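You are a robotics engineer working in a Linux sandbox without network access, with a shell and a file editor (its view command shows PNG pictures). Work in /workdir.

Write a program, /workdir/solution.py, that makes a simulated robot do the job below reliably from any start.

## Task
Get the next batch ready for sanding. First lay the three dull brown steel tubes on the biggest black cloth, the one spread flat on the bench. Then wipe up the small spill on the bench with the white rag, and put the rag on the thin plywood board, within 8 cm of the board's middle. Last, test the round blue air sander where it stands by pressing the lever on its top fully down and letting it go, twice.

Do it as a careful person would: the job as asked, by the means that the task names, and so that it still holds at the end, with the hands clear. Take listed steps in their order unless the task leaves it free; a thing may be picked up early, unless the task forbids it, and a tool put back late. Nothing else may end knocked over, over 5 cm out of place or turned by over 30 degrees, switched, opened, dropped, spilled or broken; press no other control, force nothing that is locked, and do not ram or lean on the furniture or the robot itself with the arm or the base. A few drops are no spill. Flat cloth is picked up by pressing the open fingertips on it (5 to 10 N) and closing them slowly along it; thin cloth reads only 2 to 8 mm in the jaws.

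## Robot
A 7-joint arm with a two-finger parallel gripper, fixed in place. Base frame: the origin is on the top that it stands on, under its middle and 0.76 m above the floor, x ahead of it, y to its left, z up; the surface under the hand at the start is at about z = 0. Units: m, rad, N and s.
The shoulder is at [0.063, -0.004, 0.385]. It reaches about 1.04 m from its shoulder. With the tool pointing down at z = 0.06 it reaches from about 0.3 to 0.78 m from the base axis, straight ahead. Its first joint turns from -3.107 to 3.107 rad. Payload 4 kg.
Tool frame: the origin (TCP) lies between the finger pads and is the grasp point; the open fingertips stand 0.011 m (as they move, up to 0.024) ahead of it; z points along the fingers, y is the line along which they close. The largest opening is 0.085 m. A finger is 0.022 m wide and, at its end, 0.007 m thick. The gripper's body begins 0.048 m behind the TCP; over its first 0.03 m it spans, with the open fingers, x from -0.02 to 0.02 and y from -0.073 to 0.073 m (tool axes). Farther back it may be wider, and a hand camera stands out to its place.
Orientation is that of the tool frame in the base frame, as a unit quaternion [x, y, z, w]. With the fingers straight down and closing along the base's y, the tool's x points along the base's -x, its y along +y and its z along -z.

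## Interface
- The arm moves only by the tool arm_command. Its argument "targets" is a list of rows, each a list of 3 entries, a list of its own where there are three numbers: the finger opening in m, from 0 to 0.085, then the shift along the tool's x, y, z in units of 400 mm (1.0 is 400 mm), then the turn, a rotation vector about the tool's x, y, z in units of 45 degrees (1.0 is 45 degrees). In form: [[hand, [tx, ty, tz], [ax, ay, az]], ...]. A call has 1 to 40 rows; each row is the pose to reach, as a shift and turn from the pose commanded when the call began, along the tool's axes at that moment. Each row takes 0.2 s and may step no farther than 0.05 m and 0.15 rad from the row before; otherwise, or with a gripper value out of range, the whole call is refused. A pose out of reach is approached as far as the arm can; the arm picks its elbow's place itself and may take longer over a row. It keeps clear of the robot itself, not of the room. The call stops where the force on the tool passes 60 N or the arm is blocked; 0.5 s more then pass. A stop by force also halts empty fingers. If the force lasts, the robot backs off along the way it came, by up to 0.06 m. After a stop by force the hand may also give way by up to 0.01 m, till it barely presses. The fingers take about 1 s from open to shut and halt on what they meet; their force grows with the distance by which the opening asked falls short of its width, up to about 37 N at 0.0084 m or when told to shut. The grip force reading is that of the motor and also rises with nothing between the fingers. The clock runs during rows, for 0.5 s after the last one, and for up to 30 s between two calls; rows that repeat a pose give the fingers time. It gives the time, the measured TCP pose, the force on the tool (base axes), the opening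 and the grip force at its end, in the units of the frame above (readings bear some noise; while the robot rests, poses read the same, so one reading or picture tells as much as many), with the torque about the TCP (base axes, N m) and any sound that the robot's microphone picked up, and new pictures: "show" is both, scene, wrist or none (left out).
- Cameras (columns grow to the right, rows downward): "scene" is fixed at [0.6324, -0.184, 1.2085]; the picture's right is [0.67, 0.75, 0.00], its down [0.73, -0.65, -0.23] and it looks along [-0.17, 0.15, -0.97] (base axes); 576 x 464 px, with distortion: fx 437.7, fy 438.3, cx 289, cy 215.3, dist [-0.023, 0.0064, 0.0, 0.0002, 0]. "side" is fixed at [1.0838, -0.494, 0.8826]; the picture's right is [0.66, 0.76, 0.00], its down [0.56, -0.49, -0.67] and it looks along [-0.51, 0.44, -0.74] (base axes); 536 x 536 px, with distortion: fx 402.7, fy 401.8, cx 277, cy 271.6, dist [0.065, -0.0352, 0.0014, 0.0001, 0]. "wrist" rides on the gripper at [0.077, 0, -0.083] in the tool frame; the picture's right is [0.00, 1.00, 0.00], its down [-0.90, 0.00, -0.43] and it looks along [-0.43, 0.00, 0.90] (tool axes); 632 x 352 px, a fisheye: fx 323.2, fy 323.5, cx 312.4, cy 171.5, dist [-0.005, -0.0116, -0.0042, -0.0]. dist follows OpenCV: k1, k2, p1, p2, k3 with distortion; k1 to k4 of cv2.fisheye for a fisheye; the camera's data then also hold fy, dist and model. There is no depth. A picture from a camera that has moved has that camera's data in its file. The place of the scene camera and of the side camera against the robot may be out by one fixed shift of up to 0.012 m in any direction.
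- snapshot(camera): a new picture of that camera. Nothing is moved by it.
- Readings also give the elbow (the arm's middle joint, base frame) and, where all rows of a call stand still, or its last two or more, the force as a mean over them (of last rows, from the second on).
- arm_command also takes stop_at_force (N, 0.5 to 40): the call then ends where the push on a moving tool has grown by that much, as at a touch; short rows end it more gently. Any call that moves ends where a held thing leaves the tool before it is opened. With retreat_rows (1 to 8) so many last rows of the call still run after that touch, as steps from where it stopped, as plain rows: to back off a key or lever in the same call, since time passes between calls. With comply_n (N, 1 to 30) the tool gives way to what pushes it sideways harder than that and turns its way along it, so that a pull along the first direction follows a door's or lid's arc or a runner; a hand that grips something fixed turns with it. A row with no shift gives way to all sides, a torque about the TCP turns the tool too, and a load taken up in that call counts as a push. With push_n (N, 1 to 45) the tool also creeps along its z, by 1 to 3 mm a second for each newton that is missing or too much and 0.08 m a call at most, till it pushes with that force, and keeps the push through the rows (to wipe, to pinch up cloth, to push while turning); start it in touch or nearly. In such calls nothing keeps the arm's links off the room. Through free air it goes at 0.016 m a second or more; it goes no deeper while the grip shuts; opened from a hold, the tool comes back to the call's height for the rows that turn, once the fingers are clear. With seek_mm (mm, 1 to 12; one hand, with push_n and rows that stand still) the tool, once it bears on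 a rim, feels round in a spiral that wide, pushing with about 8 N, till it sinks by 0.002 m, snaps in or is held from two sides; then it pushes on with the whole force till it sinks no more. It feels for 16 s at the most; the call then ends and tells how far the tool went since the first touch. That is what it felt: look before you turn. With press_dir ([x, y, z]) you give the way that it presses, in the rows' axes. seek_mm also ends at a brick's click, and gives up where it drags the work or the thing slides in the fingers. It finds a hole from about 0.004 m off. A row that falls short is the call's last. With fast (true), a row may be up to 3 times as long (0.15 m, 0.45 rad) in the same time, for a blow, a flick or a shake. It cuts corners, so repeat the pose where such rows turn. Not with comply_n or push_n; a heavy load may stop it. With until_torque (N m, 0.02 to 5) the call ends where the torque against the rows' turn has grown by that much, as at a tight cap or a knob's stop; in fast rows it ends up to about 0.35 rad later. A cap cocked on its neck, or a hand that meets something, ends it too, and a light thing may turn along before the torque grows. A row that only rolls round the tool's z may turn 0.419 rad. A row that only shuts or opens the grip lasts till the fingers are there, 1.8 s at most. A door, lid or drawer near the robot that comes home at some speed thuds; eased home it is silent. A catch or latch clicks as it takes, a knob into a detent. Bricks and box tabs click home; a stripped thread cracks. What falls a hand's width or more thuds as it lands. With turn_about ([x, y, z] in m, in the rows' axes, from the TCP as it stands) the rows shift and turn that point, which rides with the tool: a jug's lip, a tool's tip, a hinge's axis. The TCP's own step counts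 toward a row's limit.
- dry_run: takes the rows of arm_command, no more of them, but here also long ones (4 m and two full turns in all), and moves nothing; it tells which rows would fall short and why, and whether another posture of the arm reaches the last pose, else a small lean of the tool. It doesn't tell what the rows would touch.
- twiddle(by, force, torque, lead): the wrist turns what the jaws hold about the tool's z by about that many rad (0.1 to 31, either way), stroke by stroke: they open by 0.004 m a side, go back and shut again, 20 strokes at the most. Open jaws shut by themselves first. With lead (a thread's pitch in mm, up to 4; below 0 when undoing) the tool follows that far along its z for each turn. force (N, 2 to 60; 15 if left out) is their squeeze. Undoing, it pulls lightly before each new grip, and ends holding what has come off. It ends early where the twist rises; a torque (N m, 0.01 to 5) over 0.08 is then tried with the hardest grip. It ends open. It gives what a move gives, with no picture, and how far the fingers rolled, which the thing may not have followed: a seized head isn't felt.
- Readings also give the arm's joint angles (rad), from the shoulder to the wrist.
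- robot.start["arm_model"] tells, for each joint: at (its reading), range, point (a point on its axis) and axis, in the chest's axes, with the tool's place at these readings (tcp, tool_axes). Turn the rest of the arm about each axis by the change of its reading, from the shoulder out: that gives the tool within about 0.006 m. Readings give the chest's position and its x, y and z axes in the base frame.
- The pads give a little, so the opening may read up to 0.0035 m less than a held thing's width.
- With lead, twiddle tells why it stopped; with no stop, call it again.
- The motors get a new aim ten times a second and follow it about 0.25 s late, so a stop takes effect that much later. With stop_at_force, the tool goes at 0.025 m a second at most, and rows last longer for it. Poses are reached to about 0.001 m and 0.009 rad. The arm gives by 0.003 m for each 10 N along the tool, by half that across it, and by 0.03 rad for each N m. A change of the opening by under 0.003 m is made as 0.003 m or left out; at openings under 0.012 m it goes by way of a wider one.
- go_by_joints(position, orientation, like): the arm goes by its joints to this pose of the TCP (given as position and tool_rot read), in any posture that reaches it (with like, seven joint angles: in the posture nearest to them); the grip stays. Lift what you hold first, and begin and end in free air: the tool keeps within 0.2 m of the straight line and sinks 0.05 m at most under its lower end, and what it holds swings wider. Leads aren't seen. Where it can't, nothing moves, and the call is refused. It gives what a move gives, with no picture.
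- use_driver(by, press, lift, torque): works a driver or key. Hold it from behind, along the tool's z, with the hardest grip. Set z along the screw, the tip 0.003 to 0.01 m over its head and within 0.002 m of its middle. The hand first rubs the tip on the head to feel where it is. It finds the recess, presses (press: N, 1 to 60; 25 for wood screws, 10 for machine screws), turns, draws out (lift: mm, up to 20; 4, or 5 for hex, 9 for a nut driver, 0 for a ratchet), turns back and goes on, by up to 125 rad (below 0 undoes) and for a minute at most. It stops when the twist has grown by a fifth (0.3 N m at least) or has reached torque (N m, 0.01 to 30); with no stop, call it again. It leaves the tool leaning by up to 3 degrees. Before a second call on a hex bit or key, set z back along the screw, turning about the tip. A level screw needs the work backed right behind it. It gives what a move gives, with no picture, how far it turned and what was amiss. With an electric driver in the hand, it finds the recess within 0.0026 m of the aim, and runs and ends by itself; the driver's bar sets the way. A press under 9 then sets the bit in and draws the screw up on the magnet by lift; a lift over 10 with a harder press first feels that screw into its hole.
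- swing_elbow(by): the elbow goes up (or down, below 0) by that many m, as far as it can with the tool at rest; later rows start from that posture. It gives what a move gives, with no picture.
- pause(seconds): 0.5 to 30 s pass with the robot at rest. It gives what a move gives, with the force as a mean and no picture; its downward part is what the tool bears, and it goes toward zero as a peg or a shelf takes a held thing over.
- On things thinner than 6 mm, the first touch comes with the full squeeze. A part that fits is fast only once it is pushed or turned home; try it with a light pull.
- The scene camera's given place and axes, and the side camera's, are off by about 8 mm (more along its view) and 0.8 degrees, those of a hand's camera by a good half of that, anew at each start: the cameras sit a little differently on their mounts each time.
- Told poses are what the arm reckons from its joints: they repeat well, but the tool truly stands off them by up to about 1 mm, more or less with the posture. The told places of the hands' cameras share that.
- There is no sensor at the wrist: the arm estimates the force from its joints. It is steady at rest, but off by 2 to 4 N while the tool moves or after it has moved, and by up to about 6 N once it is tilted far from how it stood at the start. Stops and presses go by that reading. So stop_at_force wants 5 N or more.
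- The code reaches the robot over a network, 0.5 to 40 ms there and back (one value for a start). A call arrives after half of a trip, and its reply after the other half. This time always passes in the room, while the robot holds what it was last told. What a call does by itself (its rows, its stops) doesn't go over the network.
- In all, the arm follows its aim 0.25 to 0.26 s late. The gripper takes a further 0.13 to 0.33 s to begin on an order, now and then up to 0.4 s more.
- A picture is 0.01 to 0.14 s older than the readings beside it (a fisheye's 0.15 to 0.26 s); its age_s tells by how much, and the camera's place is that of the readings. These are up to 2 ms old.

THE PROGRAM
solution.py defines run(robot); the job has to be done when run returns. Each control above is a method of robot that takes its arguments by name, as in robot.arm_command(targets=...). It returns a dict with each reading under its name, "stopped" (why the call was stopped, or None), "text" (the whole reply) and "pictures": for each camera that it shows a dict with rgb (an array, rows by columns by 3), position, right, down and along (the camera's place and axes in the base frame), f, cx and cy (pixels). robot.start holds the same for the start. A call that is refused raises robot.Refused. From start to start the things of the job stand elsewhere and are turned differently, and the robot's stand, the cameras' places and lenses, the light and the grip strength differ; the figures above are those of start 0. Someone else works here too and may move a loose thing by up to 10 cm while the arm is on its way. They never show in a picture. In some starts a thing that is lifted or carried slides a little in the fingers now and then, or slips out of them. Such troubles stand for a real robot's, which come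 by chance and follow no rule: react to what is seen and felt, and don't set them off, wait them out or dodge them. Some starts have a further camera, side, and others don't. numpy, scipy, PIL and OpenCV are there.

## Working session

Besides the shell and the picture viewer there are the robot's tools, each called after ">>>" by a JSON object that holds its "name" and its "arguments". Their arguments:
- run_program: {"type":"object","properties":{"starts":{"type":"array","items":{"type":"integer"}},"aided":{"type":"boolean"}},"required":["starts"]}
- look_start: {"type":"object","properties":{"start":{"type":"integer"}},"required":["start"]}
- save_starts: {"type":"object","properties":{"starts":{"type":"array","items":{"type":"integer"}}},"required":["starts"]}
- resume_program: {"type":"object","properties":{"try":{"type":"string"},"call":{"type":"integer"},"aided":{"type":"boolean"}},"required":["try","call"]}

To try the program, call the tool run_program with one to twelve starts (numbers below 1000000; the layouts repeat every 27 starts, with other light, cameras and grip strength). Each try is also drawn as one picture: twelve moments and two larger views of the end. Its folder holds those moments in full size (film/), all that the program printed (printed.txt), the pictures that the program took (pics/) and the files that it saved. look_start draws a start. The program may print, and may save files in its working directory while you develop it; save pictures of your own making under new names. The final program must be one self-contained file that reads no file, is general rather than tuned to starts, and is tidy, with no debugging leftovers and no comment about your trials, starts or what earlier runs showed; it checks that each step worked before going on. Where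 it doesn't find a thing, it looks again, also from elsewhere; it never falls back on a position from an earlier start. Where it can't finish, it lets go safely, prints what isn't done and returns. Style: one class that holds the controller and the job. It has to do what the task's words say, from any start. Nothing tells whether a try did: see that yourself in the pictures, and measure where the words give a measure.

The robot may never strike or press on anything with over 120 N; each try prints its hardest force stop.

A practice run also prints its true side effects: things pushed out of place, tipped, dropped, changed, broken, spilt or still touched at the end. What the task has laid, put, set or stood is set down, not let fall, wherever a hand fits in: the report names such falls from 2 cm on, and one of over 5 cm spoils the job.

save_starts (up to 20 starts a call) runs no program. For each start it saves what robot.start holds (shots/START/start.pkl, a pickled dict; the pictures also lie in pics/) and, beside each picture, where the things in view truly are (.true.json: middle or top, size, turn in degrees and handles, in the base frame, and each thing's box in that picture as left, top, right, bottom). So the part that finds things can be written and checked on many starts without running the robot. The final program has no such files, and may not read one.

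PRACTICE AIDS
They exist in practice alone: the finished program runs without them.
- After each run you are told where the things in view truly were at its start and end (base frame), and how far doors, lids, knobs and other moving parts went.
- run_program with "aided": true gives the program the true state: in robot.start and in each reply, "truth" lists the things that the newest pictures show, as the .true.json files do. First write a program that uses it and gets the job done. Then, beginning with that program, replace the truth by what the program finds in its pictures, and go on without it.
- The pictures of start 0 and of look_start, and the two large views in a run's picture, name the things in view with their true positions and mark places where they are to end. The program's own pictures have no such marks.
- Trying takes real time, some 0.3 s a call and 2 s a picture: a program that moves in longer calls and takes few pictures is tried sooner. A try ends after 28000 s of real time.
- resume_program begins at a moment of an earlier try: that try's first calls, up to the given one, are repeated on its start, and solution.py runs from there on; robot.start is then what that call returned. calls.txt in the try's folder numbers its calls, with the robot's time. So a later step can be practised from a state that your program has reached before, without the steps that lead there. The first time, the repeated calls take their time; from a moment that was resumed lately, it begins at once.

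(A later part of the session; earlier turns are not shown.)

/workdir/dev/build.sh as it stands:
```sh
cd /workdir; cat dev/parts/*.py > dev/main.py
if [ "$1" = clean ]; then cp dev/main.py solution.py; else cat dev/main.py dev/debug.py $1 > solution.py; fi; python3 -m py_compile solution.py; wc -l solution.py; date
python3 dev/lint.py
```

```bash
cd /workdir; cat dev/parts/d_move.py dev/parts/e_tubes.py
```

```text
    # ------------------------------------------------------------------ moving

    def measured_pose(self):
        return np.array(self.reading["position"], float), Rotation.from_quat(self.reading["tool_rot"])

    @staticmethod
    def tip_ahead(opening):
        """How far the fingertips stand ahead of the TCP: they swing on links as they close."""
        return np.sqrt(0.0572 ** 2 - (opening / 2 - 0.006) ** 2) - 0.033

    def tip_drop(self, axes, opening):
        """How far the lowest corner of the fingertips lies under the TCP, given the tool's axes."""
        extent = [FINGER_WIDTH / 2, opening / 2 + FINGER_THICKNESS, self.tip_ahead(opening)]
        return np.abs(axes[..., 2, :]) @ extent

    @staticmethod
    def wrist_distance(pos, pointing):
        return np.linalg.norm(pos - HAND_LENGTH * pointing - SHOULDER, axis=-1)

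    def allows(self, pos, rot):
        """Whether the arm reaches a pose with its hand clear of the bench and of its own stand."""
        hand = pos + rot.apply(HAND_OUTLINE)
        outside = np.maximum(PLATE[0] * [1, 1, -1] - hand, hand - PLATE[1])
        return (WRIST_RANGE[0] < self.wrist_distance(pos, rot.apply(UP)) < WRIST_RANGE[1] + 0.003
                and abs(self.to_polar(pos, rot)[5]) < ROLL_LIMIT
                and hand[:, 2].min() > 0.008
                and np.linalg.norm(np.maximum(outside, 0), axis=1).min() > 0.018
                and self.radius_of(hand).min() > 0.09
                and np.linalg.norm(hand[:, :2] - MAST, axis=1).min() > 0.08)

    def to_polar(self, pos, rot):
        """A pose as the arm sees it: azimuth, radius, height, the tool's two leans and its roll."""
        azimuth = self.angle_of(pos - SHOULDER)
        local = self.yaw(-azimuth) * rot
        pointing = local.apply(UP)
        axis = np.cross(pointing, UP)
        size = np.linalg.norm(axis)
        lean = axis / max(size, 1e-9) * np.arctan2(size, -pointing[2])
        roll = (Rotation.from_rotvec(-lean) * local * DOWN.inv()).as_rotvec()[2]
        return np.array([azimuth, self.radius_of(pos), pos[2], lean[0], -lean[1], roll])

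    def from_polar(self, polar):
        azimuth, radius, height, sideways, outward, roll = polar
        return (self.at_height(SHOULDER[:2] + radius * self.heading(azimuth), height),
                self.yaw(azimuth) * Rotation.from_rotvec([sideways, -outward, 0.0]) * self.yaw(roll) * DOWN)

    def hand_yaw(self):
        polar = self.to_polar(self.pos, self.rot)
        return polar[0] + polar[5]

    def tips_at(self, place, height, yaw, reserve=0.035):
        """The pose that has the shut fingertips here, leaning as little as the arm's reach allows."""
        azimuth, radius = self.angle_of(place - SHOULDER[:2]), self.radius_of(place)
        for outward in np.arange(np.interp(radius, [0.22, 0.42], [-0.36, 0.0]), 1.2, 0.02):
            rot = self.from_polar([azimuth, radius, height, 0.0, outward, yaw - azimuth])[1]
            pos = self.at_height(place, height) - self.tip_ahead(0.0) * rot.apply(UP)
            if self.wrist_distance(pos, rot.apply(UP)) < WRIST_RANGE[1] - reserve:
                break
        return pos, rot

    def viewpoint(self, place, distance):
        """A pose from which the hand camera looks down on a place."""
        azimuth, radius = self.angle_of(place - SHOULDER[:2]), self.radius_of(place)
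        for outward in np.arange(np.interp(radius, [0.1, 0.3, 0.6], [-0.3, 0.05, 0.3]), 1.3, 0.03):
            rot = self.from_polar([azimuth, radius, 0.0, 0.0, outward, 0.0])[1]
            pos = self.at_height(place, 0.0) - rot.apply(distance * np.array([-0.35, 0.0, 0.937]) + [0.077, 0.0, -0.083])
            if self.wrist_distance(pos, rot.apply(UP)) < WRIST_RANGE[1] - 0.035:
                break
        return pos, rot

    def route(self, corners, step=0.045):
        """The rows of a way through polar poses, swinging round the base."""
        poses = []
        for start, end in zip(corners, corners[1:]):
            count = 1
            while True:
                leg = [self.from_polar(polar) for polar in np.linspace(start, end, count + 1)]
                excess = max(max(np.linalg.norm(b[0] - a[0]) / step, (a[1].inv() * b[1]).magnitude() / 0.14)
                             for a, b in zip(leg, leg[1:]))
                excess = max(excess, np.abs(end - start).max() / count / 0.2)
                if excess <= 1:
                    break
                count = int(np.ceil(count * excess))
            poses += leg[1:]
        return poses

    def send(self, poses, opening=None, **options):
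        """Moves through these poses, a row each; False if the arm stopped or fell short."""
        openings = np.broadcast_to(self.opening if opening is None else opening, len(poses))
        for first in range(0, len(poses), 40):
            part = list(zip(poses, openings))[first:first + 40]
            back = self.rot.inv()
            rows = [[float(width), (back.apply(pos - self.pos) / 0.4).tolist(),
                     ((back * rot).as_rotvec() / (np.pi / 4)).tolist()] for (pos, rot), width in part]
            self.reading = self.robot.arm_command(targets=rows, **options)
            (self.pos, self.rot), self.opening = part[-1]
            pos, rot = self.measured_pose()
            cut_short = bool(self.reading["stopped"]) or "out of reach" in self.reading["text"]
            unloaded = np.linalg.norm(self.reading["wrist_force"]) < 5
            if cut_short or "push_n" in options or (unloaded and np.linalg.norm(pos - self.pos) > 0.002):
                self.pos = pos
            if (cut_short or unloaded) and (rot * self.rot.inv()).magnitude() > 0.02:
                self.rot = rot
            if cut_short:
                return False
        return True

    def glide(self, pos, step=0.03, rest=0, **options):
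        """Moves in a straight line, and stays there for some rows."""
        count = max(1, int(np.ceil(np.linalg.norm(pos - self.pos) / step)))
        points = list(np.linspace(self.pos, pos, count + 1)[1:]) + [pos] * rest
        return self.send([(point, self.rot) for point in points], **options)

    def touch(self, pos):
        """Feels its way towards a position; True if it met something."""
        self.glide(pos, step=0.004, stop_at_force=TOUCH_FORCE)
        return bool(self.reading["stopped"])

    def set_opening(self, opening):
        return self.send([(self.pos, self.rot)] * 2, opening)

    def travel(self, pos, rot, opening=None):
        """Backs out of where the hand is, goes to a pose over everything on the bench, and settles."""
        start, end = self.to_polar(self.pos, self.rot), self.to_polar(pos, rot)
        leaving = [start]
        if self.pos[2] < 0.09:
            leaving.append(self.to_polar(self.pos - 0.03 * self.rot.apply(UP) + 0.03 * UP, self.rot))
        corners = [leaving[-1]]
        if np.linalg.norm((pos - self.pos)[:2]) > 0.12:
            for polar in (leaving[-1], end):
                if polar[2] < TRAVEL_HEIGHT - 0.02:
                    corners.append(np.r_[polar[0], polar[1] - 0.1 * max(polar[4], 0), TRAVEL_HEIGHT, polar[3:]])
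        out, way = self.route(leaving, 0.03), self.route(corners + [end]) + [(pos, rot)]
        opening = self.opening if opening is None else opening
        arrived = self.send(out + way, [self.opening] * len(out) + [opening] * len(way))
        joints = self.reading["joint angles"]
        twisted = joints[5] < 0 or abs(joints[2]) > 1.5 or abs(joints[4]) > 2.0
        if not self.reading["stopped"] and (twisted or not arrived) and min(self.pos[2], pos[2]) > 0.17:
            return self.change_posture(pos, rot) or arrived
        return arrived

    def change_posture(self, pos, rot):
        """Goes to a pose by the joints, in the plain elbow-up posture."""
        polar = self.to_polar(pos, rot)
        try:
            self.reading = self.robot.go_by_joints(position=pos.tolist(), orientation=rot.as_quat().tolist(),
                                                   like=[float(polar[0]), 0.4, 0.0, 1.8, 0.0, 0.9, float(polar[5])])
        except self.robot.Refused:
            return False
        self.pos, self.rot = self.measured_pose() if self.reading["stopped"] else (pos, rot)
        return not self.reading["stopped"]

    # ------------------------------------------------------------------ looking

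    def picture(self, camera):
        return self.robot.snapshot(camera=camera)["pictures"][camera]

    def hand_view(self):
        return self.as_view("wrist", self.picture("wrist"))

    def all_views(self):
        return [self.as_view(name, self.picture(name)) for name in self.camera_shift]

    def survey(self, stops):
        """Views of every camera with the hand over places given by their azimuth and radius."""
        if self.angle_of(self.pos - SHOULDER) > 0:
            stops = stops[::-1]
        views = []
        for azimuth, radius in stops:
            self.travel(*self.viewpoint(SHOULDER[:2] + radius * self.heading(azimuth), 0.58), WIDE_OPEN)
            views += self.all_views()
        return views

    def map_bench(self):
        """Looks the bench over, calibrates the cameras and finds the things of the job."""
        first = [self.as_view(name, picture) for name, picture in self.robot.start["pictures"].items()]
        views = self.survey(FIRST_SURVEY)
        self.calibrate_hand_camera([view for view in first + views if view["name"] == "wrist"])
        for name in self.camera_shift.keys() - {"wrist"}:
            self.calibrate_fixed_camera(name, views)
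        self.find("rag", views)
        for name in self.camera_gain:
            self.calibrate_colours(name, views)
        self.take_stock(views)
        if len(self.things) < 4 or len(self.tubes) < TUBE_COUNT or not self.cloth.any():
            self.take_stock(views + self.survey(WIDE_SURVEY))

    def take_stock(self, views):
        for name in ("board", "rag", "spill", "sander"):
            self.find(name, views)
        self.cloth = self.find_cloth(views)
        self.clutter = self.find_clutter(views)
        self.update_tubes(views)

    def inspect(self, name, distance):
        """Takes a close look at a thing, and searches for it if it is no longer there."""
        for _ in range(3):
            if name in self.things:
                place = self.things[name]["centre"]
                self.travel(*self.viewpoint(place, distance), WIDE_OPEN)
                thing = self.find(name, [self.hand_view()], near=place)
                if thing and (thing["whole"] > 0.95 or np.linalg.norm(thing["centre"] - place) < 0.03):
                    return thing
                if thing or self.find(name, self.all_views(), near=place):
                    continue
            if not self.find(name, self.survey(WIDE_SURVEY)):
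                return None
        return self.things.get(name)

    # ------------------------------------------------------------------ the tubes

    def free_cloth(self):
        """A map layer of how deep each cell lies inside the bare part of the cloth."""
        return self.distance_to(~self.cloth | self.clutter | self.grown(self.mask_of("rag"), 0.012))

    def on_cloth(self, tube):
        return self.lookup(self.free_cloth(), self.along_tube(tube["centre"], tube["angle"])).min() > 0.01

    def room_at(self, points, tubes):
        """The distance from these places to the nearest thing on the bench."""
        things = self.clutter | self.mask_of("board") | self.mask_of("rag") | self.mask_of("spill")
        return np.min([self.lookup(self.distance_to(things), points)]
                      + [self.distance_to_tube(points, tube) - TUBE_RADIUS for tube in tubes], axis=0)

    def grasp_pose(self, tube, offset, flip, pitch, bank):
        """The pose of the hand shut on a tube, pitched along it and banked round it, tips just off the bench."""
        frame = self.yaw(tube["angle"]) * Rotation.from_rotvec(np.multiply.outer(bank, [1.0, 0.0, 0.0]))
        rot = frame * Rotation.from_rotvec(np.multiply.outer(pitch, [0.0, 1.0, 0.0])) * self.yaw(flip) * DOWN
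        point = self.at_height(tube["centre"] + np.multiply.outer(offset, self.heading(tube["angle"])), TUBE_RADIUS)
        pos = point - (self.tip_ahead(2 * TUBE_RADIUS) - 0.005) * rot.apply(UP)
        upward = frame.apply(UP)
        rise = (self.tip_drop(rot.as_matrix(), 2 * TUBE_RADIUS) - pos[..., 2]) / upward[..., 2]
        return pos + rise[..., None] * upward, rot

    def plan_grasp(self, tube, like=None):
        """The best grasp of a tube: upright, in its middle and with room for the fingers, as far as can be."""
        offset, flip, pitch, bank = self.combinations(
            np.linspace(-0.135, 0.135, 19), [0.0, np.pi], np.radians(np.arange(-52, 53, 4)), np.radians(np.arange(-14, 15, 2)))
        pos, rot = self.grasp_pose(tube, offset, flip, pitch, bank)
        reach = self.wrist_distance(pos, rot.apply(UP))
        along, across = self.combinations([-0.012, 0.0, 0.012], [-0.023, -0.014, 0.014, 0.023])
        spots = np.unique(offset)
        fingers = (tube["centre"] + (spots[:, None] + along)[..., None] * self.heading(tube["angle"])
                   + across[:, None] * self.heading(tube["angle"] + np.pi / 2))
        room = self.room_at(fingers, [other for other in self.tubes if other is not tube]).min(axis=1)
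        spot_cost = np.interp(room, [-0.006, 0.003, 0.012], [6.0, 1.0, 0.0]) + 1.5 * self.lookup(self.cloth, fingers).max(axis=1)
        for miss in self.missed_grasps:
            spot_cost += 0.8 * (np.linalg.norm(fingers.mean(axis=1) - miss, axis=1) < 0.02)
        roll = self.wrap(tube["angle"] + flip - self.angle_of(pos - SHOULDER))
        cost = (np.interp(offset, spots, spot_cost) + 10 * np.abs(offset) + np.abs(pitch) + 5 * np.abs(bank) + 25 * bank ** 2
                + 0.2 * np.abs(roll) + 0.1 * (rot * self.rot.inv()).magnitude() + 5 * np.maximum(0.36 - reach, 0))
        if like is not None:
            cost += 10 * (flip != like[1]) + 10 * np.maximum(np.abs(offset - like[0]) - 0.03, 0)
        reachable = np.flatnonzero((reach > WRIST_RANGE[0] + 0.01) & (reach < WRIST_RANGE[1]))
        for k in reachable[np.argsort(cost[reachable])][:1500]:
            if self.allows(pos[k], rot[k]):
                firm = abs(bank[k]) < 0.16 and abs(offset[k]) < np.interp(abs(pitch[k]), [0.25, 0.6], [0.07, 0.02])
                return {"shape": (offset[k], flip[k], pitch[k], bank[k]), "pos": pos[k], "rot": rot[k], "firm": firm}
        return None

    def correct_tube(self, tube, slack):
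        """Takes a look at the tube under the hand and notes its place; False if it isn't there."""
        line = self.sight_along_tube(self.hand_view(), tube, slack)
        tube.update(line or {})
        return line is not None

    def approach_tube(self, tube, grasp):
        """Brings the hand just over a tube, looking again on the way; the corrected grasp, or None."""
        self.travel(grasp["pos"] - 0.13 * grasp["rot"].apply(UP) + 0.04 * UP, grasp["rot"], WIDE_OPEN)
        if not self.correct_tube(tube, 0.016):
            return None
        grasp = self.plan_grasp(tube, grasp["shape"])
        if grasp is None:
            return None
        self.travel(grasp["pos"] - 0.04 * grasp["rot"].apply(UP), grasp["rot"], TUBE_OPENING)
        if not self.correct_tube(tube, 0.009):
            return None
        grasp["pos"], grasp["rot"] = self.grasp_pose(tube, *grasp["shape"])
        return grasp

    def rake_tube(self, tube):
        """Sets the shut fingertips down behind a tube that lies too far out to grasp, and draws it in."""
        points = self.along_tube(tube["centre"], tube["angle"], 33)[5:-5]
        spot = points[np.argmin(self.radius_of(points) + 0.25 * np.linalg.norm(points - tube["centre"], axis=1))]
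        azimuth = self.angle_of(spot - SHOULDER[:2])
        self.travel(*self.viewpoint(spot, 0.3), WIDE_OPEN)
        if not self.correct_tube(tube, 0.016):
            return
        axis, outward = self.heading(tube["angle"]), self.heading(tube["angle"] + np.pi / 2)
        outward *= np.sign(outward @ self.heading(azimuth))
        behind = tube["centre"] + ((spot - tube["centre"]) @ axis) * axis + RAKE_GAP * outward
        pos, rot = self.tips_at(behind, 0.0, azimuth, reserve=0.0)
        pos[2] = self.tip_drop(rot.as_matrix(), 0.0)
        if not self.allows(pos, rot) or not self.travel(pos + 0.025 * UP - 0.02 * rot.apply(UP), rot, 0.0):
            return
        self.glide(pos + 0.012 * UP)
        self.touch(pos - 0.004 * UP)
        draw = np.clip(self.radius_of(spot) - 0.785, 0.03, 0.14)
        self.glide(self.at_height(self.pos, self.reading["position"][2] + 0.0005))
        start = self.pos
        self.glide(start - self.at_height((draw + 0.008) * outward, 0.0), step=0.005, stop_at_force=8.0)
        tube["centre"] = tube["centre"] + (self.pos - start)[:2] + 0.008 * outward
        self.glide(self.pos + self.at_height(0.006 * outward, 0.035))

    def holds_tube(self):
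        return 0.007 < self.reading["width"] < 0.018

    def grip_tube(self, grasp):
        """Feels for the bench on both sides of the tube and shuts the fingers just over it."""
        rot, pointing = grasp["rot"], grasp["rot"].apply(UP)
        axes = rot.as_matrix()

        def lowest(opening):
            return grasp["pos"] + pointing * (self.tip_drop(axes, opening) - grasp["pos"][2]) / pointing[2]

        floor = lowest(TUBE_OPENING)
        self.send(self.route([self.to_polar(self.pos, self.rot), self.to_polar(floor - 0.018 * pointing, rot)], 0.015))
        self.touch(floor + 0.005 * pointing)
        felt = self.measured_pose()[0][2] - floor[2]
        if felt > 0.0045:
            return False
        lift = (max(felt, -0.002) + np.interp(abs(axes[2, 1]), [0.1, 0.35], [0.0012, -0.0008])) * UP
        openings = [0.024, 0.02, 0.016, 0.016, 0.0, 0.0, 0.0]
        self.send([(lowest(max(opening, 2 * TUBE_RADIUS)) + lift, rot) for opening in openings], openings)
        return self.holds_tube()

    def places_on_cloth(self):
        """Places for a tube well inside the bare cloth, beside those that lie there; the best first."""
        depth = self.free_cloth()
        centres = self.grid[::3, ::3][depth[::3, ::3] > 0.04]
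        index, angle = self.combinations(np.arange(len(centres)), np.radians(np.arange(0, 180, 10)))
        points = self.along_tube(centres[index], angle, 9)
        margin = self.lookup(depth, points).min(axis=1)
        middle = np.average(self.grid.reshape(-1, 2), axis=0, weights=depth.ravel() ** 3)
        cost = -np.minimum(margin, 0.08) + 0.4 * np.linalg.norm(centres[index] - middle, axis=1)
        usable = margin > 0.025
        for tube in self.tubes:
            usable &= self.distance_to_tube(points, tube).min(axis=1) > 0.042
            if self.on_cloth(tube):
                cost += 0.1 * np.abs(self.wrap(angle - tube["angle"], np.pi))
        return [(centres[index[k]], angle[k]) for k in np.argsort(cost) if usable[k]]

    def places_in_easy_reach(self, tube):
        """Free places near a tube at which the hand can take it upright; the best first."""
        dx, dy, turn = self.combinations(*[np.arange(-0.32, 0.321, 0.02)] * 2, np.radians(np.arange(-45, 46, 15)))
        shift = np.stack([dx, dy], axis=-1)
        centre, angle = tube["centre"] + shift, tube["angle"] + turn
        points = self.along_tube(centre, angle)
        room = self.room_at(points, self.tubes).min(axis=1)
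        passage = self.room_at(self.along_tube(centre - shift / 2, angle - turn / 2), self.tubes).min(axis=1)
        radius = self.radius_of(centre)
        cost = (np.hypot(dx, dy) + 0.12 * np.abs(turn) + 0.4 * self.lookup(self.grown(self.cloth, 0.02), points).mean(axis=1)
                + 20 * np.maximum(0.035 - room, 0) + 20 * np.maximum(0.015 - passage, 0)
                + 4 * np.maximum(radius - 0.70, 0) + 4 * np.maximum(0.38 - radius, 0))
        return [(centre[k], angle[k]) for k in np.argsort(cost)]

    def plan_carry(self, tube, places, lift):
        """The rows that take the held tube, so high over the bench, to the first of these places with a clear way."""
        foot = np.linalg.norm(self.grid - FOOT, axis=-1) < FOOT_RADIUS
        room = self.distance_to(foot | (self.clutter & (lift < TUBE_HIGH_LIFT)))
        points = self.at_height(self.along_tube(tube["centre"], tube["angle"]), TUBE_RADIUS)
        held, margin = self.rot.inv().apply(points - self.pos), np.clip(self.lookup(room, points).min() - 0.002, 0.001, 0.012)
        here = self.to_polar(self.pos, self.rot)
        start = here + [0.0, -0.15 * lift * (here[1] > 0.68), lift, 0.0, 0.0, 0.0]
        for centre, angle in places[:6] + places[6:600:25]:
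            ways = []
            for turn in (angle - tube["angle"], angle - tube["angle"] + np.pi):
                pos = self.at_height(centre, lift) + self.yaw(turn).apply(self.pos - self.at_height(tube["centre"], 0.0))
                if not self.allows(pos, self.yaw(turn) * self.rot):
                    continue
                end = self.to_polar(pos, self.yaw(turn) * self.rot)
                middle = np.clip(start[1], 0.42, 0.62)
                for corners in ([start, end], [start, np.r_[start[0], middle, start[2:]], np.r_[end[0], middle, end[2:]], end]):
                    way = self.route(corners, 0.025)
                    if all(self.lookup(room, p + r.apply(held)).min() > margin and self.allows(p, r) for p, r in way[1:]):
                        ways.append(way)
                        break
            if ways:
                return self.route([here, start], 0.012) + min(ways, key=len)
        return None

    def move_tube(self, tube):
        """Lays a tube on the cloth, or, where it can't be held firmly, first brings it into easy reach."""
        grasp = self.plan_grasp(tube)
        if grasp is None:
            self.rake_tube(tube)
            return
        grasp = self.approach_tube(tube, grasp)
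        if grasp is None:
            return
        if not self.grip_tube(grasp):
            self.missed_grasps.append(grasp["pos"][:2] + 0.02 * grasp["rot"].apply(UP)[:2])
            self.set_opening(TUBE_OPENING)
            return
        self.tubes = [other for other in self.tubes if other is not tube]
        start, start_rot = self.pos, self.rot
        places = self.places_on_cloth() if grasp["firm"] else []
        way = (self.plan_carry(tube, places, TUBE_LIFT) or self.plan_carry(tube, places, TUBE_HIGH_LIFT)
               or self.plan_carry(tube, self.places_in_easy_reach(tube), TUBE_DRAG_LIFT))
        if way:
            self.send(way)
        if self.holds_tube():
            self.touch(self.at_height(self.pos, start[2] - 0.005))
        self.send([(self.pos, self.rot)] * 3, [0.017, TUBE_OPENING, TUBE_OPENING])
        turn = self.rot * start_rot.inv()
        tube["angle"] += turn.as_rotvec()[2]
        tube["centre"] = (self.pos + turn.apply(self.at_height(tube["centre"], 0.0) - start))[:2]
        self.tubes.append(tube)

    def lay_tubes(self):
        """Brings tube after tube onto the cloth, till three are seen lying on it."""
        searches = 0
        for _ in range(14):
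            waiting = sorted((tube for tube in self.tubes if not self.on_cloth(tube)), key=lambda tube: -tube["score"])
            missing = TUBE_COUNT - (len(self.tubes) - len(waiting))
            if missing <= 0 or not self.cloth.any():
                break
            if waiting:
                tube = min(waiting[:missing], key=lambda tube: abs(self.radius_of(tube["centre"]) - 0.5))
                self.move_tube(tube)
                self.look_for_tubes(tube["centre"])
            elif searches < 2:
                searches += 1
                self.update_tubes(self.survey(WIDE_SURVEY))
        return sum(self.on_cloth(tube) for tube in self.tubes) >= TUBE_COUNT

    def look_for_tubes(self, place):
        self.travel(*self.viewpoint(place, 0.45), WIDE_OPEN)
        self.update_tubes(self.all_views())
```

```bash
cd /workdir; cat dev/parts/f_rag.py dev/parts/g_sander.py
```

```text
    # ------------------------------------------------------------------ the rag

    def holds_rag(self):
        return self.rag_shape is not None and self.reading["width"] > 0.0006

    def plan_pinch(self, rag):
        """Where and with what yaw to pinch the rag: near its middle, and if possible not over the black cloth."""
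        centres = self.grid[::2, ::2][rag["mask"][::2, ::2]]
        index, roll = self.combinations(np.arange(len(centres)), np.radians(np.arange(-90, 91, 15)))
        place = centres[index]
        yaw = self.angle_of(place - SHOULDER[:2]) + roll
        reach = RAG_OPENING / 2 + FINGER_THICKNESS
        fingers = place[:, None] + self.turned(np.stack(self.combinations([-0.011, 0.011], [-reach, 0, reach]), axis=-1), yaw)
        inside = self.lookup(self.distance_to(~rag["mask"]), fingers).min(axis=1)
        cloth, board = self.hull(self.cloth), self.mask_of("board")
        off_cloth = self.lookup(self.distance_to(cloth) - self.distance_to(~cloth), fingers).min(axis=1)
        off_edge = self.lookup(self.distance_to(board) + self.distance_to(~board), fingers).min(axis=1)
        lengthwise = np.linalg.eigh(np.cov(centres.T))[1][:, 1]
        cost = (np.linalg.norm(place - rag["centre"], axis=1) + 0.004 * np.abs(roll)
                + 0.02 * np.abs(self.heading(yaw) @ lengthwise) + 20 * np.maximum(0.014 - inside, 0)
                + np.interp(off_cloth, [-0.03, 0.0, CLOTH_MARGIN], [0.35, 0.25, 0.0])
                + 3 * np.maximum(0.02 - off_edge, 0)
                + np.interp(self.radius_of(place), [0.2, 0.26, 0.3, 0.69, 0.8], [1.0, 0.02, 0.0, 0.0, 0.05]))
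        for tube in self.tubes:
            cost += 10 * np.maximum(0.025 - self.distance_to_tube(fingers, tube).min(axis=1), 0)
        for miss in self.missed_grasps:
            cost += 0.04 * (np.linalg.norm(place - miss, axis=1) < 0.02)
        cost += 0.1 * np.abs(roll) * ((self.radius_of(place) > 0.69) | (self.radius_of(place) < 0.26))
        return place[cost.argmin()], yaw[cost.argmin()]

    def pinch_pose(self, place, height, yaw):
        upright = self.at_height(place, height + self.tip_ahead(0.0)), self.yaw(yaw) * DOWN
        return upright if 0.26 <= self.radius_of(place) < 0.6 else self.tips_at(place, height, yaw)

    def pinch(self, rag, place, yaw):
        """Presses the open fingertips on the rag and shuts them slowly; False if it has been moved meanwhile."""
        pos, rot = self.pinch_pose(place, 0.0, yaw)
        self.travel(pos + 0.07 * UP, rot, RAG_OPENING)
        if not self.still_there(rag, self.hand_view()):
            return False
        self.glide(pos + 0.025 * UP)
        self.touch(pos - 0.012 * UP)
        openings = [*np.linspace(RAG_OPENING, 0.015, 6)[1:], 0.0, 0.0, 0.0, 0.0]
        self.send([(self.pos, self.rot)] * len(openings), openings, push_n=PINCH_FORCE)
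        self.rag_shape = self.turned(self.grid[::4, ::4][rag["mask"][::4, ::4]] - place, -yaw)
        return True

    def pick_rag(self):
        """Lifts the rag by its middle. A pinch there would take the black cloth along if that lies
        underneath, so in that case the rag is first drawn off it by its edge."""
        draws = 0
        for _ in range(7):
            rag = self.inspect("rag", 0.48)
            if rag is None:
                return False
            place, yaw = self.plan_pinch(rag)
            if not self.pinch(rag, place, yaw):
                continue
            lead = place - rag["centre"]
            over_cloth = self.lookup(self.distance_to(self.hull(self.cloth)), rag["centre"]) < CLOTH_MARGIN
            if self.holds_rag() and over_cloth and np.linalg.norm(lead) > 0.035 and draws < 3:
                draws += 1
                self.glide(self.pos + 0.02 * UP, step=0.01)
                self.glide(self.pos + self.at_height(1.15 * lead, -0.012), step=0.015)
                self.release_rag()
                continue
            self.glide(self.pos + 0.05 * UP, step=0.015)
            if self.holds_rag():
                self.travel(*self.tips_at(place, RAG_LIFT, yaw))
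            if self.holds_rag():
                return True
            self.missed_grasps.append(place)
            self.release_rag()
        return False

    def still_there(self, rag, view):
        """Whether a view shows the rag where it was seen before."""
        shown = self.from_above(view)[3] & self.grown(rag["mask"], 0.06) & ~self.mask_of("board")
        bright = np.logical_or(*self.colours(view))
        gone = shown & ~bright & ~self.grown(~rag["mask"], 0.022)
        new = shown & self.colours(view)[0] & ~self.grown(rag["mask"], 0.025)
        return self.without_specks(gone | new, 0.008).sum() * CELL ** 2 < 0.002

    def release_rag(self):
        """Opens the fingers, and notes that the rag is now to be looked for under the hand."""
        self.set_opening(RAG_OPENING)
        centre = self.pos[:2] + self.turned(self.rag_shape, self.hand_yaw()).mean(axis=0)
        self.things["rag"] = dict(self.things["rag"], centre=centre, mask=np.zeros(MAP_SHAPE, bool))
        self.rag_shape = None

    def rag_yaw(self, place, shape, layer):
        """The yaw at which the rag, spread round this place, covers the least of a map layer."""
        azimuth = self.angle_of(place - SHOULDER[:2])
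        roll = np.linspace(-1.9, 1.9, 39)
        cover = self.lookup(layer, place + self.turned(shape, azimuth + roll)).mean(axis=1)
        return azimuth + roll[np.argmin(cover + 0.04 * np.abs(roll - self.to_polar(self.pos, self.rot)[5]))]

    def pose_to_see_past_rag(self, places, view):
        """A pose with the rag over bare bench in which the hand camera sees most of these places."""
        room = self.distance_to(self.clutter | self.cloth)
        best, yaw = (np.inf, self.pos, self.rot), self.hand_yaw()
        for rise, distance, angle in zip(*self.combinations([0.03, 0.16], np.arange(0.08, 0.35, 0.06), np.arange(16) * np.pi / 8)):
            spot = places.mean(axis=0) + distance * self.heading(angle)
            if not 0.27 < self.radius_of(spot) < 0.68:
                continue
            pos, rot = self.tips_at(spot, RAG_LIFT + rise, yaw)
            turn = rot * self.rot.inv()
            moved = dict(view, position=pos + turn.apply(view["position"] - self.pos),
                         **{axis: turn.apply(view[axis]) for axis in ("right", "down", "along")})
            cost = (0.5 * distance + 0.3 * np.linalg.norm(pos - self.pos) + 2 * max(0.12 - self.lookup(room, spot), 0)
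                    - 1.5 * self.sample(moved, places[None], 0.0)[1].mean())
            if cost < best[0] and self.allows(pos, rot):
                best = cost, pos, rot
        return best[1:]

    def look_past_rag(self, place, radius):
        """Views of the hand camera that between them show the bench round a place, for all that the rag hides."""
        hidden = self.grid[::4, ::4][np.linalg.norm(self.grid[::4, ::4] - place, axis=-1) < radius]
        enough, views = 0.04 * len(hidden), [self.hand_view()]
        while len(views) < 4 and len(hidden) > enough and self.holds_rag():
            self.travel(*self.pose_to_see_past_rag(hidden, views[-1]))
            views.append(self.hand_view())
            hidden = hidden[~self.sample(views[-1], hidden[None], 0.0)[1][0]]
        return views[1:]

    def rub(self, place):
        """Wipes to and fro over a place, then across, then round in a closing spiral."""
        hard = self.clutter | self.mask_of("board") | (np.linalg.norm(self.grid - FOOT, axis=-1) < FOOT_RADIUS)
        yaw = self.rag_yaw(place, self.rag_shape, 2.0 * self.grown(hard, 0.05) + 0.6 * self.grown(self.hull(self.cloth), 0.03))
        lanes = np.array([[1, 0], [-1, 0], [-1, 0.5], [1, 0.5], [1, -0.5], [-1, -0.5]])
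        turns = np.linspace(0, 1, 36)
        spiral = self.heading(4.3 + 4.5 * np.pi * turns) * (1.05 - 0.8 * turns)[:, None]
        strokes = self.turned(WIPE_RADIUS * np.concatenate([lanes, lanes[:, ::-1], spiral]), self.angle_of(place - SHOULDER[:2]))
        room = self.distance_to(hard)
        for _ in range(6):
            strokes[self.lookup(room, place + strokes) < 0.035] *= 0.8
        pos, rot = self.tips_at(place, 0.0, yaw)
        start = pos + self.at_height(strokes[0], 0.0)
        if not (self.travel(start + RAG_LIFT * UP, rot) and self.glide(start + 0.018 * UP)):
            return False
        self.touch(start - 0.004 * UP)
        corners = self.pos + self.at_height(strokes - strokes[0], 0.0)
        rows = [(point, rot) for a, b in zip(corners, corners[1:])
                for point in np.linspace(a, b, int(np.ceil(np.linalg.norm(b - a) / 0.018)) + 1)[1:]]
        rubbed = self.holds_rag() and self.send(rows, push_n=WIPE_FORCE, press_dir=rot.inv().apply(-UP).tolist())
        if rubbed:
            self.wiped.append(place)
        if self.holds_rag():
            self.glide(self.pos + RAG_LIFT * UP)
        return rubbed

    def wipe_spill(self):
        """Wipes with the rag till the hand camera sees no more of the spill."""
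        if self.wet_place is None:
            spill = self.inspect("spill", 0.36)
            if spill is None:
                return False
            self.wet_place = spill["centre"]
            self.inspect("board", 0.45)
        for _ in range(6):
            if not self.holds_rag() and not self.pick_rag():
                return False
            rubbed = self.rub(self.wet_place)
            views = self.look_past_rag(self.things["spill"]["centre"], SMEAR_RANGE)
            if not self.holds_rag():
                self.release_rag()
            elif rubbed and self.looks_dry(views):
                return True
        return False

    def looks_dry(self, views):
        """Whether these views show the spill gone; if not, notes where to wipe next.
        A spot that has outlasted three wipes is a mark in the bench."""
        wet = np.unique(np.concatenate([self.find_smears(view, self.things["spill"]["centre"]) for view in views]), axis=0)
        wipes = (np.linalg.norm(wet[:, None] - np.reshape(self.wiped, (-1, 2)), axis=-1) < WIPE_RADIUS).sum(axis=1)
        wet = wet[wipes < 3]
        if len(wet) * SMEAR_CELL ** 2 < DRY_AREA:
            return True
        self.wet_place = wet[np.linalg.norm(wet - wet.mean(axis=0), axis=1).argmin()]
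        return False

    def check_work(self):
        """Looks over the bench and the cloth with the hand free, and makes good what is amiss."""
        for _ in range(3):
            self.travel(*self.viewpoint(self.things["spill"]["centre"], 0.4), WIDE_OPEN)
            if self.looks_dry([self.hand_view()]):
                self.look_for_tubes(self.grid[self.cloth].mean(axis=0))
                return self.lay_tubes()
            if not (self.wipe_spill() and self.put_rag_on_board()):
                break
        return False

    def put_rag_on_board(self):
        """Sets the rag down with its middle over the board's, and measures where it came to lie."""
        if "board" not in self.things:
            return False
        distance = np.inf
        for _ in range(4):
            if not self.holds_rag() and not self.pick_rag():
                return False
            self.refit_board(self.look_past_rag(self.things["board"]["centre"], 0.09))
            self.lower_rag_onto_board()
            set_down = self.holds_rag()
            self.release_rag()
            rag = self.inspect("rag", 0.5)
            if rag is None:
                return False
            self.refit_board(self.all_views())
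            distance = np.linalg.norm(rag["centre"] - self.things["board"]["centre"])
            if set_down and distance < RAG_TOLERANCE:
                break
        return distance < 0.08

    def lower_rag_onto_board(self):
        middle = self.rag_shape.mean(axis=0)
        for _ in range(3):
            board = self.things["board"]
            yaw = self.rag_yaw(board["centre"], self.rag_shape - middle, ~board["mask"] + 3.0 * self.grown(self.clutter, 0.03))
            place = board["centre"] - self.turned(middle[None], yaw)[0]
            if not (self.holds_rag() and self.travel(*self.tips_at(place, RAG_LIFT, yaw))):
                break
            self.refit_board(self.all_views())
            if np.linalg.norm(self.things["board"]["centre"] - board["centre"]) < 0.025:
                break
        pos, rot = self.tips_at(place, BOARD_TOP, yaw)
        if self.holds_rag():
            self.send(self.route([self.to_polar(self.pos, self.rot), self.to_polar(pos + 0.018 * UP, rot)], 0.025))
        if self.holds_rag():
            self.touch(self.at_height(self.pos, pos[2] - 0.004))

    # ------------------------------------------------------------------ the sander

    def hover_over_lever(self):
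        """Brings the shut fingertips over the lever's pad; the pose in which they just touch it, or None."""
        sander = self.inspect("sander", 0.38)
        if sander is None:
            return None
        place = self.find_lever_pad(self.hand_view(), sander["centre"])
        place = sander["centre"] if place is None else place
        for _ in range(3):
            pos, rot = self.tips_at(place, LEVER_PAD_HEIGHT, self.angle_of(place - SHOULDER[:2]))
            self.travel(pos - 0.05 * rot.apply(UP), rot, 0.0)
            pad = self.find_lever_pad(self.hand_view(), place)
            if pad is None:
                return None
            if np.linalg.norm(pad - place) < 0.012:
                return self.at_height(pos[:2] + pad - place, LEVER_PAD_HEIGHT + self.tip_drop(rot.as_matrix(), 0.0))
            place = pad
        return None

    def press_lever(self, top):
        """Presses the lever till it yields no more and lets it go; True if it went all the way."""
        self.glide(top + 0.008 * UP, step=0.02, rest=1)
        idle = self.reading["wrist_force"][2]
        self.glide(top - (LEVER_TRAVEL - 0.003) * UP, step=0.003, stop_at_force=15.0)
        clicked, bottomed = "click" in self.reading["text"], False
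        for _ in range(14):
            height = self.reading["position"][2]
            moving = self.glide(self.pos - 0.003 * UP, step=0.0016)
            clicked |= "click" in self.reading["text"]
            depth, force = top[2] - self.reading["position"][2], self.reading["wrist_force"][2] - idle
            stalled = height - self.reading["position"][2] < 0.0007 and force > 10
            bottomed = (stalled or force > LEVER_FORCE_LIMIT) and (clicked or abs(depth - LEVER_TRAVEL) < 0.004)
            if bottomed or not moving or force > LEVER_FORCE_LIMIT or depth > LEVER_TRAVEL + 0.008:
                break
        self.glide(top + 0.022 * UP, step=0.007, rest=2)
        return bottomed

    def test_sander(self):
        presses = 0
        for _ in range(5):
            top = self.hover_over_lever()
            while top is not None and presses < 2 and self.press_lever(top):
                presses += 1
            if presses == 2:
                return True
        return False

    # ------------------------------------------------------------------ the job

    def withdraw(self):
        """Sets down whatever the hand still holds and lifts the hand clear."""
        if self.opening == 0 and self.reading["width"] > 0.0006:
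            self.touch(self.at_height(self.pos, 0.02))
            self.set_opening(0.04)
        self.rag_shape = None
        polar = self.to_polar(self.pos, self.rot)
        self.travel(*self.from_polar([polar[0], np.clip(polar[1], 0.38, 0.6), 0.32, 0.0, 0.0, polar[5]]))

    def run(self):
        steps = [("laying the three dull tubes on the black cloth", self.lay_tubes),
                 ("wiping up the spill", self.wipe_spill),
                 ("putting the rag on the plywood board", self.put_rag_on_board),
                 ("making sure that the bench is dry and the tubes are in place", self.check_work),
                 ("pressing the sander's lever twice", self.test_sander)]
        try:
            self.map_bench()
            while steps and steps[0][1]():
                steps.pop(0)
        except self.robot.Refused as refusal:
            print(f"The robot refused a move: {refusal}")
        self.withdraw()
        print("Not done: " + "; ".join(name for name, _ in steps) if steps else "The job is done.")


def run(robot):
    BenchJob(robot).run()
```

```bash
cd /workdir; bash dev/build.sh; cat dev/debug.py; cat dev/log.sh
```

```text
1458 solution.py
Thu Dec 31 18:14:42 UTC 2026
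UNDEFINED run {'refusal'}



# ---- development logging
import pickle, time, sys
np.set_printoptions(suppress=True, precision=4, linewidth=200)
_say=print
def print(*a,**k):
    with open('log.txt','a') as fh: _say(*a,file=fh)
    if str(a[0])[:1] not in '# ': _say(*a)
class Spy:
    known={}
    def truth(s,r):
        for t in r.get('truth') or []:
            try:
                name=t['name']; p=np.array(t.get('centre',t.get('top')))
                if 'sanded' in name or 'disc' in name: continue
                old=s.known.setdefault(name,[])
                if all(np.linalg.norm(p-q)>0.006 for q in old):
                    old.append(p)
                    if len(old)>1 or 'tube' in name: print('   TRUTH',name,p.round(3).tolist(),t.get('yaw'))
            except Exception as e: print('   TRUTH?',e,t); break
    def __init__(s, robot): s.r=robot; s.start=robot.start; s.Refused=robot.Refused; s.n=0; s.last=robot.start; s.meta=[]
    def __getattr__(s, name):
        def call(**kw):
            r=getattr(s.r,name)(**kw); s.n+=1; s.truth(r)
            f=sys._getframe(1); st=[]
            while f and len(st)<3:
                if f.f_code.co_name not in('send','picture','w','<listcomp>'): st.append(f.f_code.co_name)
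                f=f.f_back
            if name=='snapshot':
                p=r['pictures'][kw['camera']]
                with open(f"v{s.n:03d}_{kw['camera']}.pkl",'wb') as fh:
                    pickle.dump(dict(pic={k:v for k,v in p.items() if k!='rgb'},jpg=cv2.imencode('.png',p['rgb'])[1].tobytes(),reading={k:v for k,v in s.last.items() if k not in('pictures','arm_model')},by=st,rag=s.job.rag_shape),fh)
                if kw['camera']=='wrist': print(f"#{s.n} look {'<'.join(st)}")
            else:
                s.last=r
                ex=[l[:150] for l in r['text'].split('\n') if l.split(':')[0] not in ('clock','position','tool_rot','wrist_force','moment','width','grip_force','joint angles','elbow','chest position','chest axes','mean force') and not l.startswith('joints allow')]
                ex=['touch' if 'changed by as much' in l else l for l in ex]
                print(f"#{s.n} {'<'.join(st[:2])} t={r['clock']} p={r['position']} F={r['wrist_force']} w={r['width']} q={np.round(r['joint angles'],1).tolist()} {ex or ''}")
            return r
        return call
def brief(x):
    if isinstance(x,dict): return {k:brief(v) for k,v in x.items() if k in('centre','angle','score','shape','firm','whole','area')}
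    if isinstance(x,(list,tuple)): return [brief(v) for v in x] if len(x)<8 else f'list{len(x)}'
    if isinstance(x,np.ndarray): return x.round(4).tolist() if x.size<8 else f'arr{x.shape}'
    if isinstance(x,(float,np.floating)): return round(float(x),4)
    return bool(x) if isinstance(x,np.bool_) else x
def watch(name,after=None):
    f=getattr(BenchJob,name)
    def w(self,*a,**k):
        r=f(self,*a,**k); print('   >',name,a[0] if a and isinstance(a[0],str) else '',brief(after(self) if after else r))
        if name=='map_bench':
            pickle.dump({k:getattr(self,k) for k in('camera_shift','camera_gain','cloth','clutter','things','tubes')},open('map.pkl','wb'))
        return r
    setattr(BenchJob,name,w)
for n in('find','plan_grasp','sight_along_tube','grip_tube','plan_pinch','still_there','find_smears','find_lever_pad','press_lever','lay_tubes','wipe_spill','put_rag_on_board','rag_yaw'): watch(n)
watch('update_tubes',lambda s:[[*t['centre'],round(np.degrees(t['angle'])%180,1),round(t['score'],1)] for t in s.tubes]); watch('refit_board',lambda s:s.things['board']['centre']); watch('map_bench',lambda s:list(s.camera_shift.values()))
def run(robot):
    spy=Spy(robot); spy.job=BenchJob(spy); spy.job.run()
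# usage: log.sh run from to
f=$(find /workdir/runs/$1 -name log.txt | head -1); f=${f:-/workdir/runs/$1/printed.txt}
awk -v a=${2:-0} -v b=${3:-9999} '/^#/{n=substr($1,2)+0} n>=a&&n<=b' $f | sed -e 's/ q=\[[^]]*\]//' -e 's/, /,/g' -e "s/'//g" -e 's/hand_view<//' | cut -c1-${4:-190}
```

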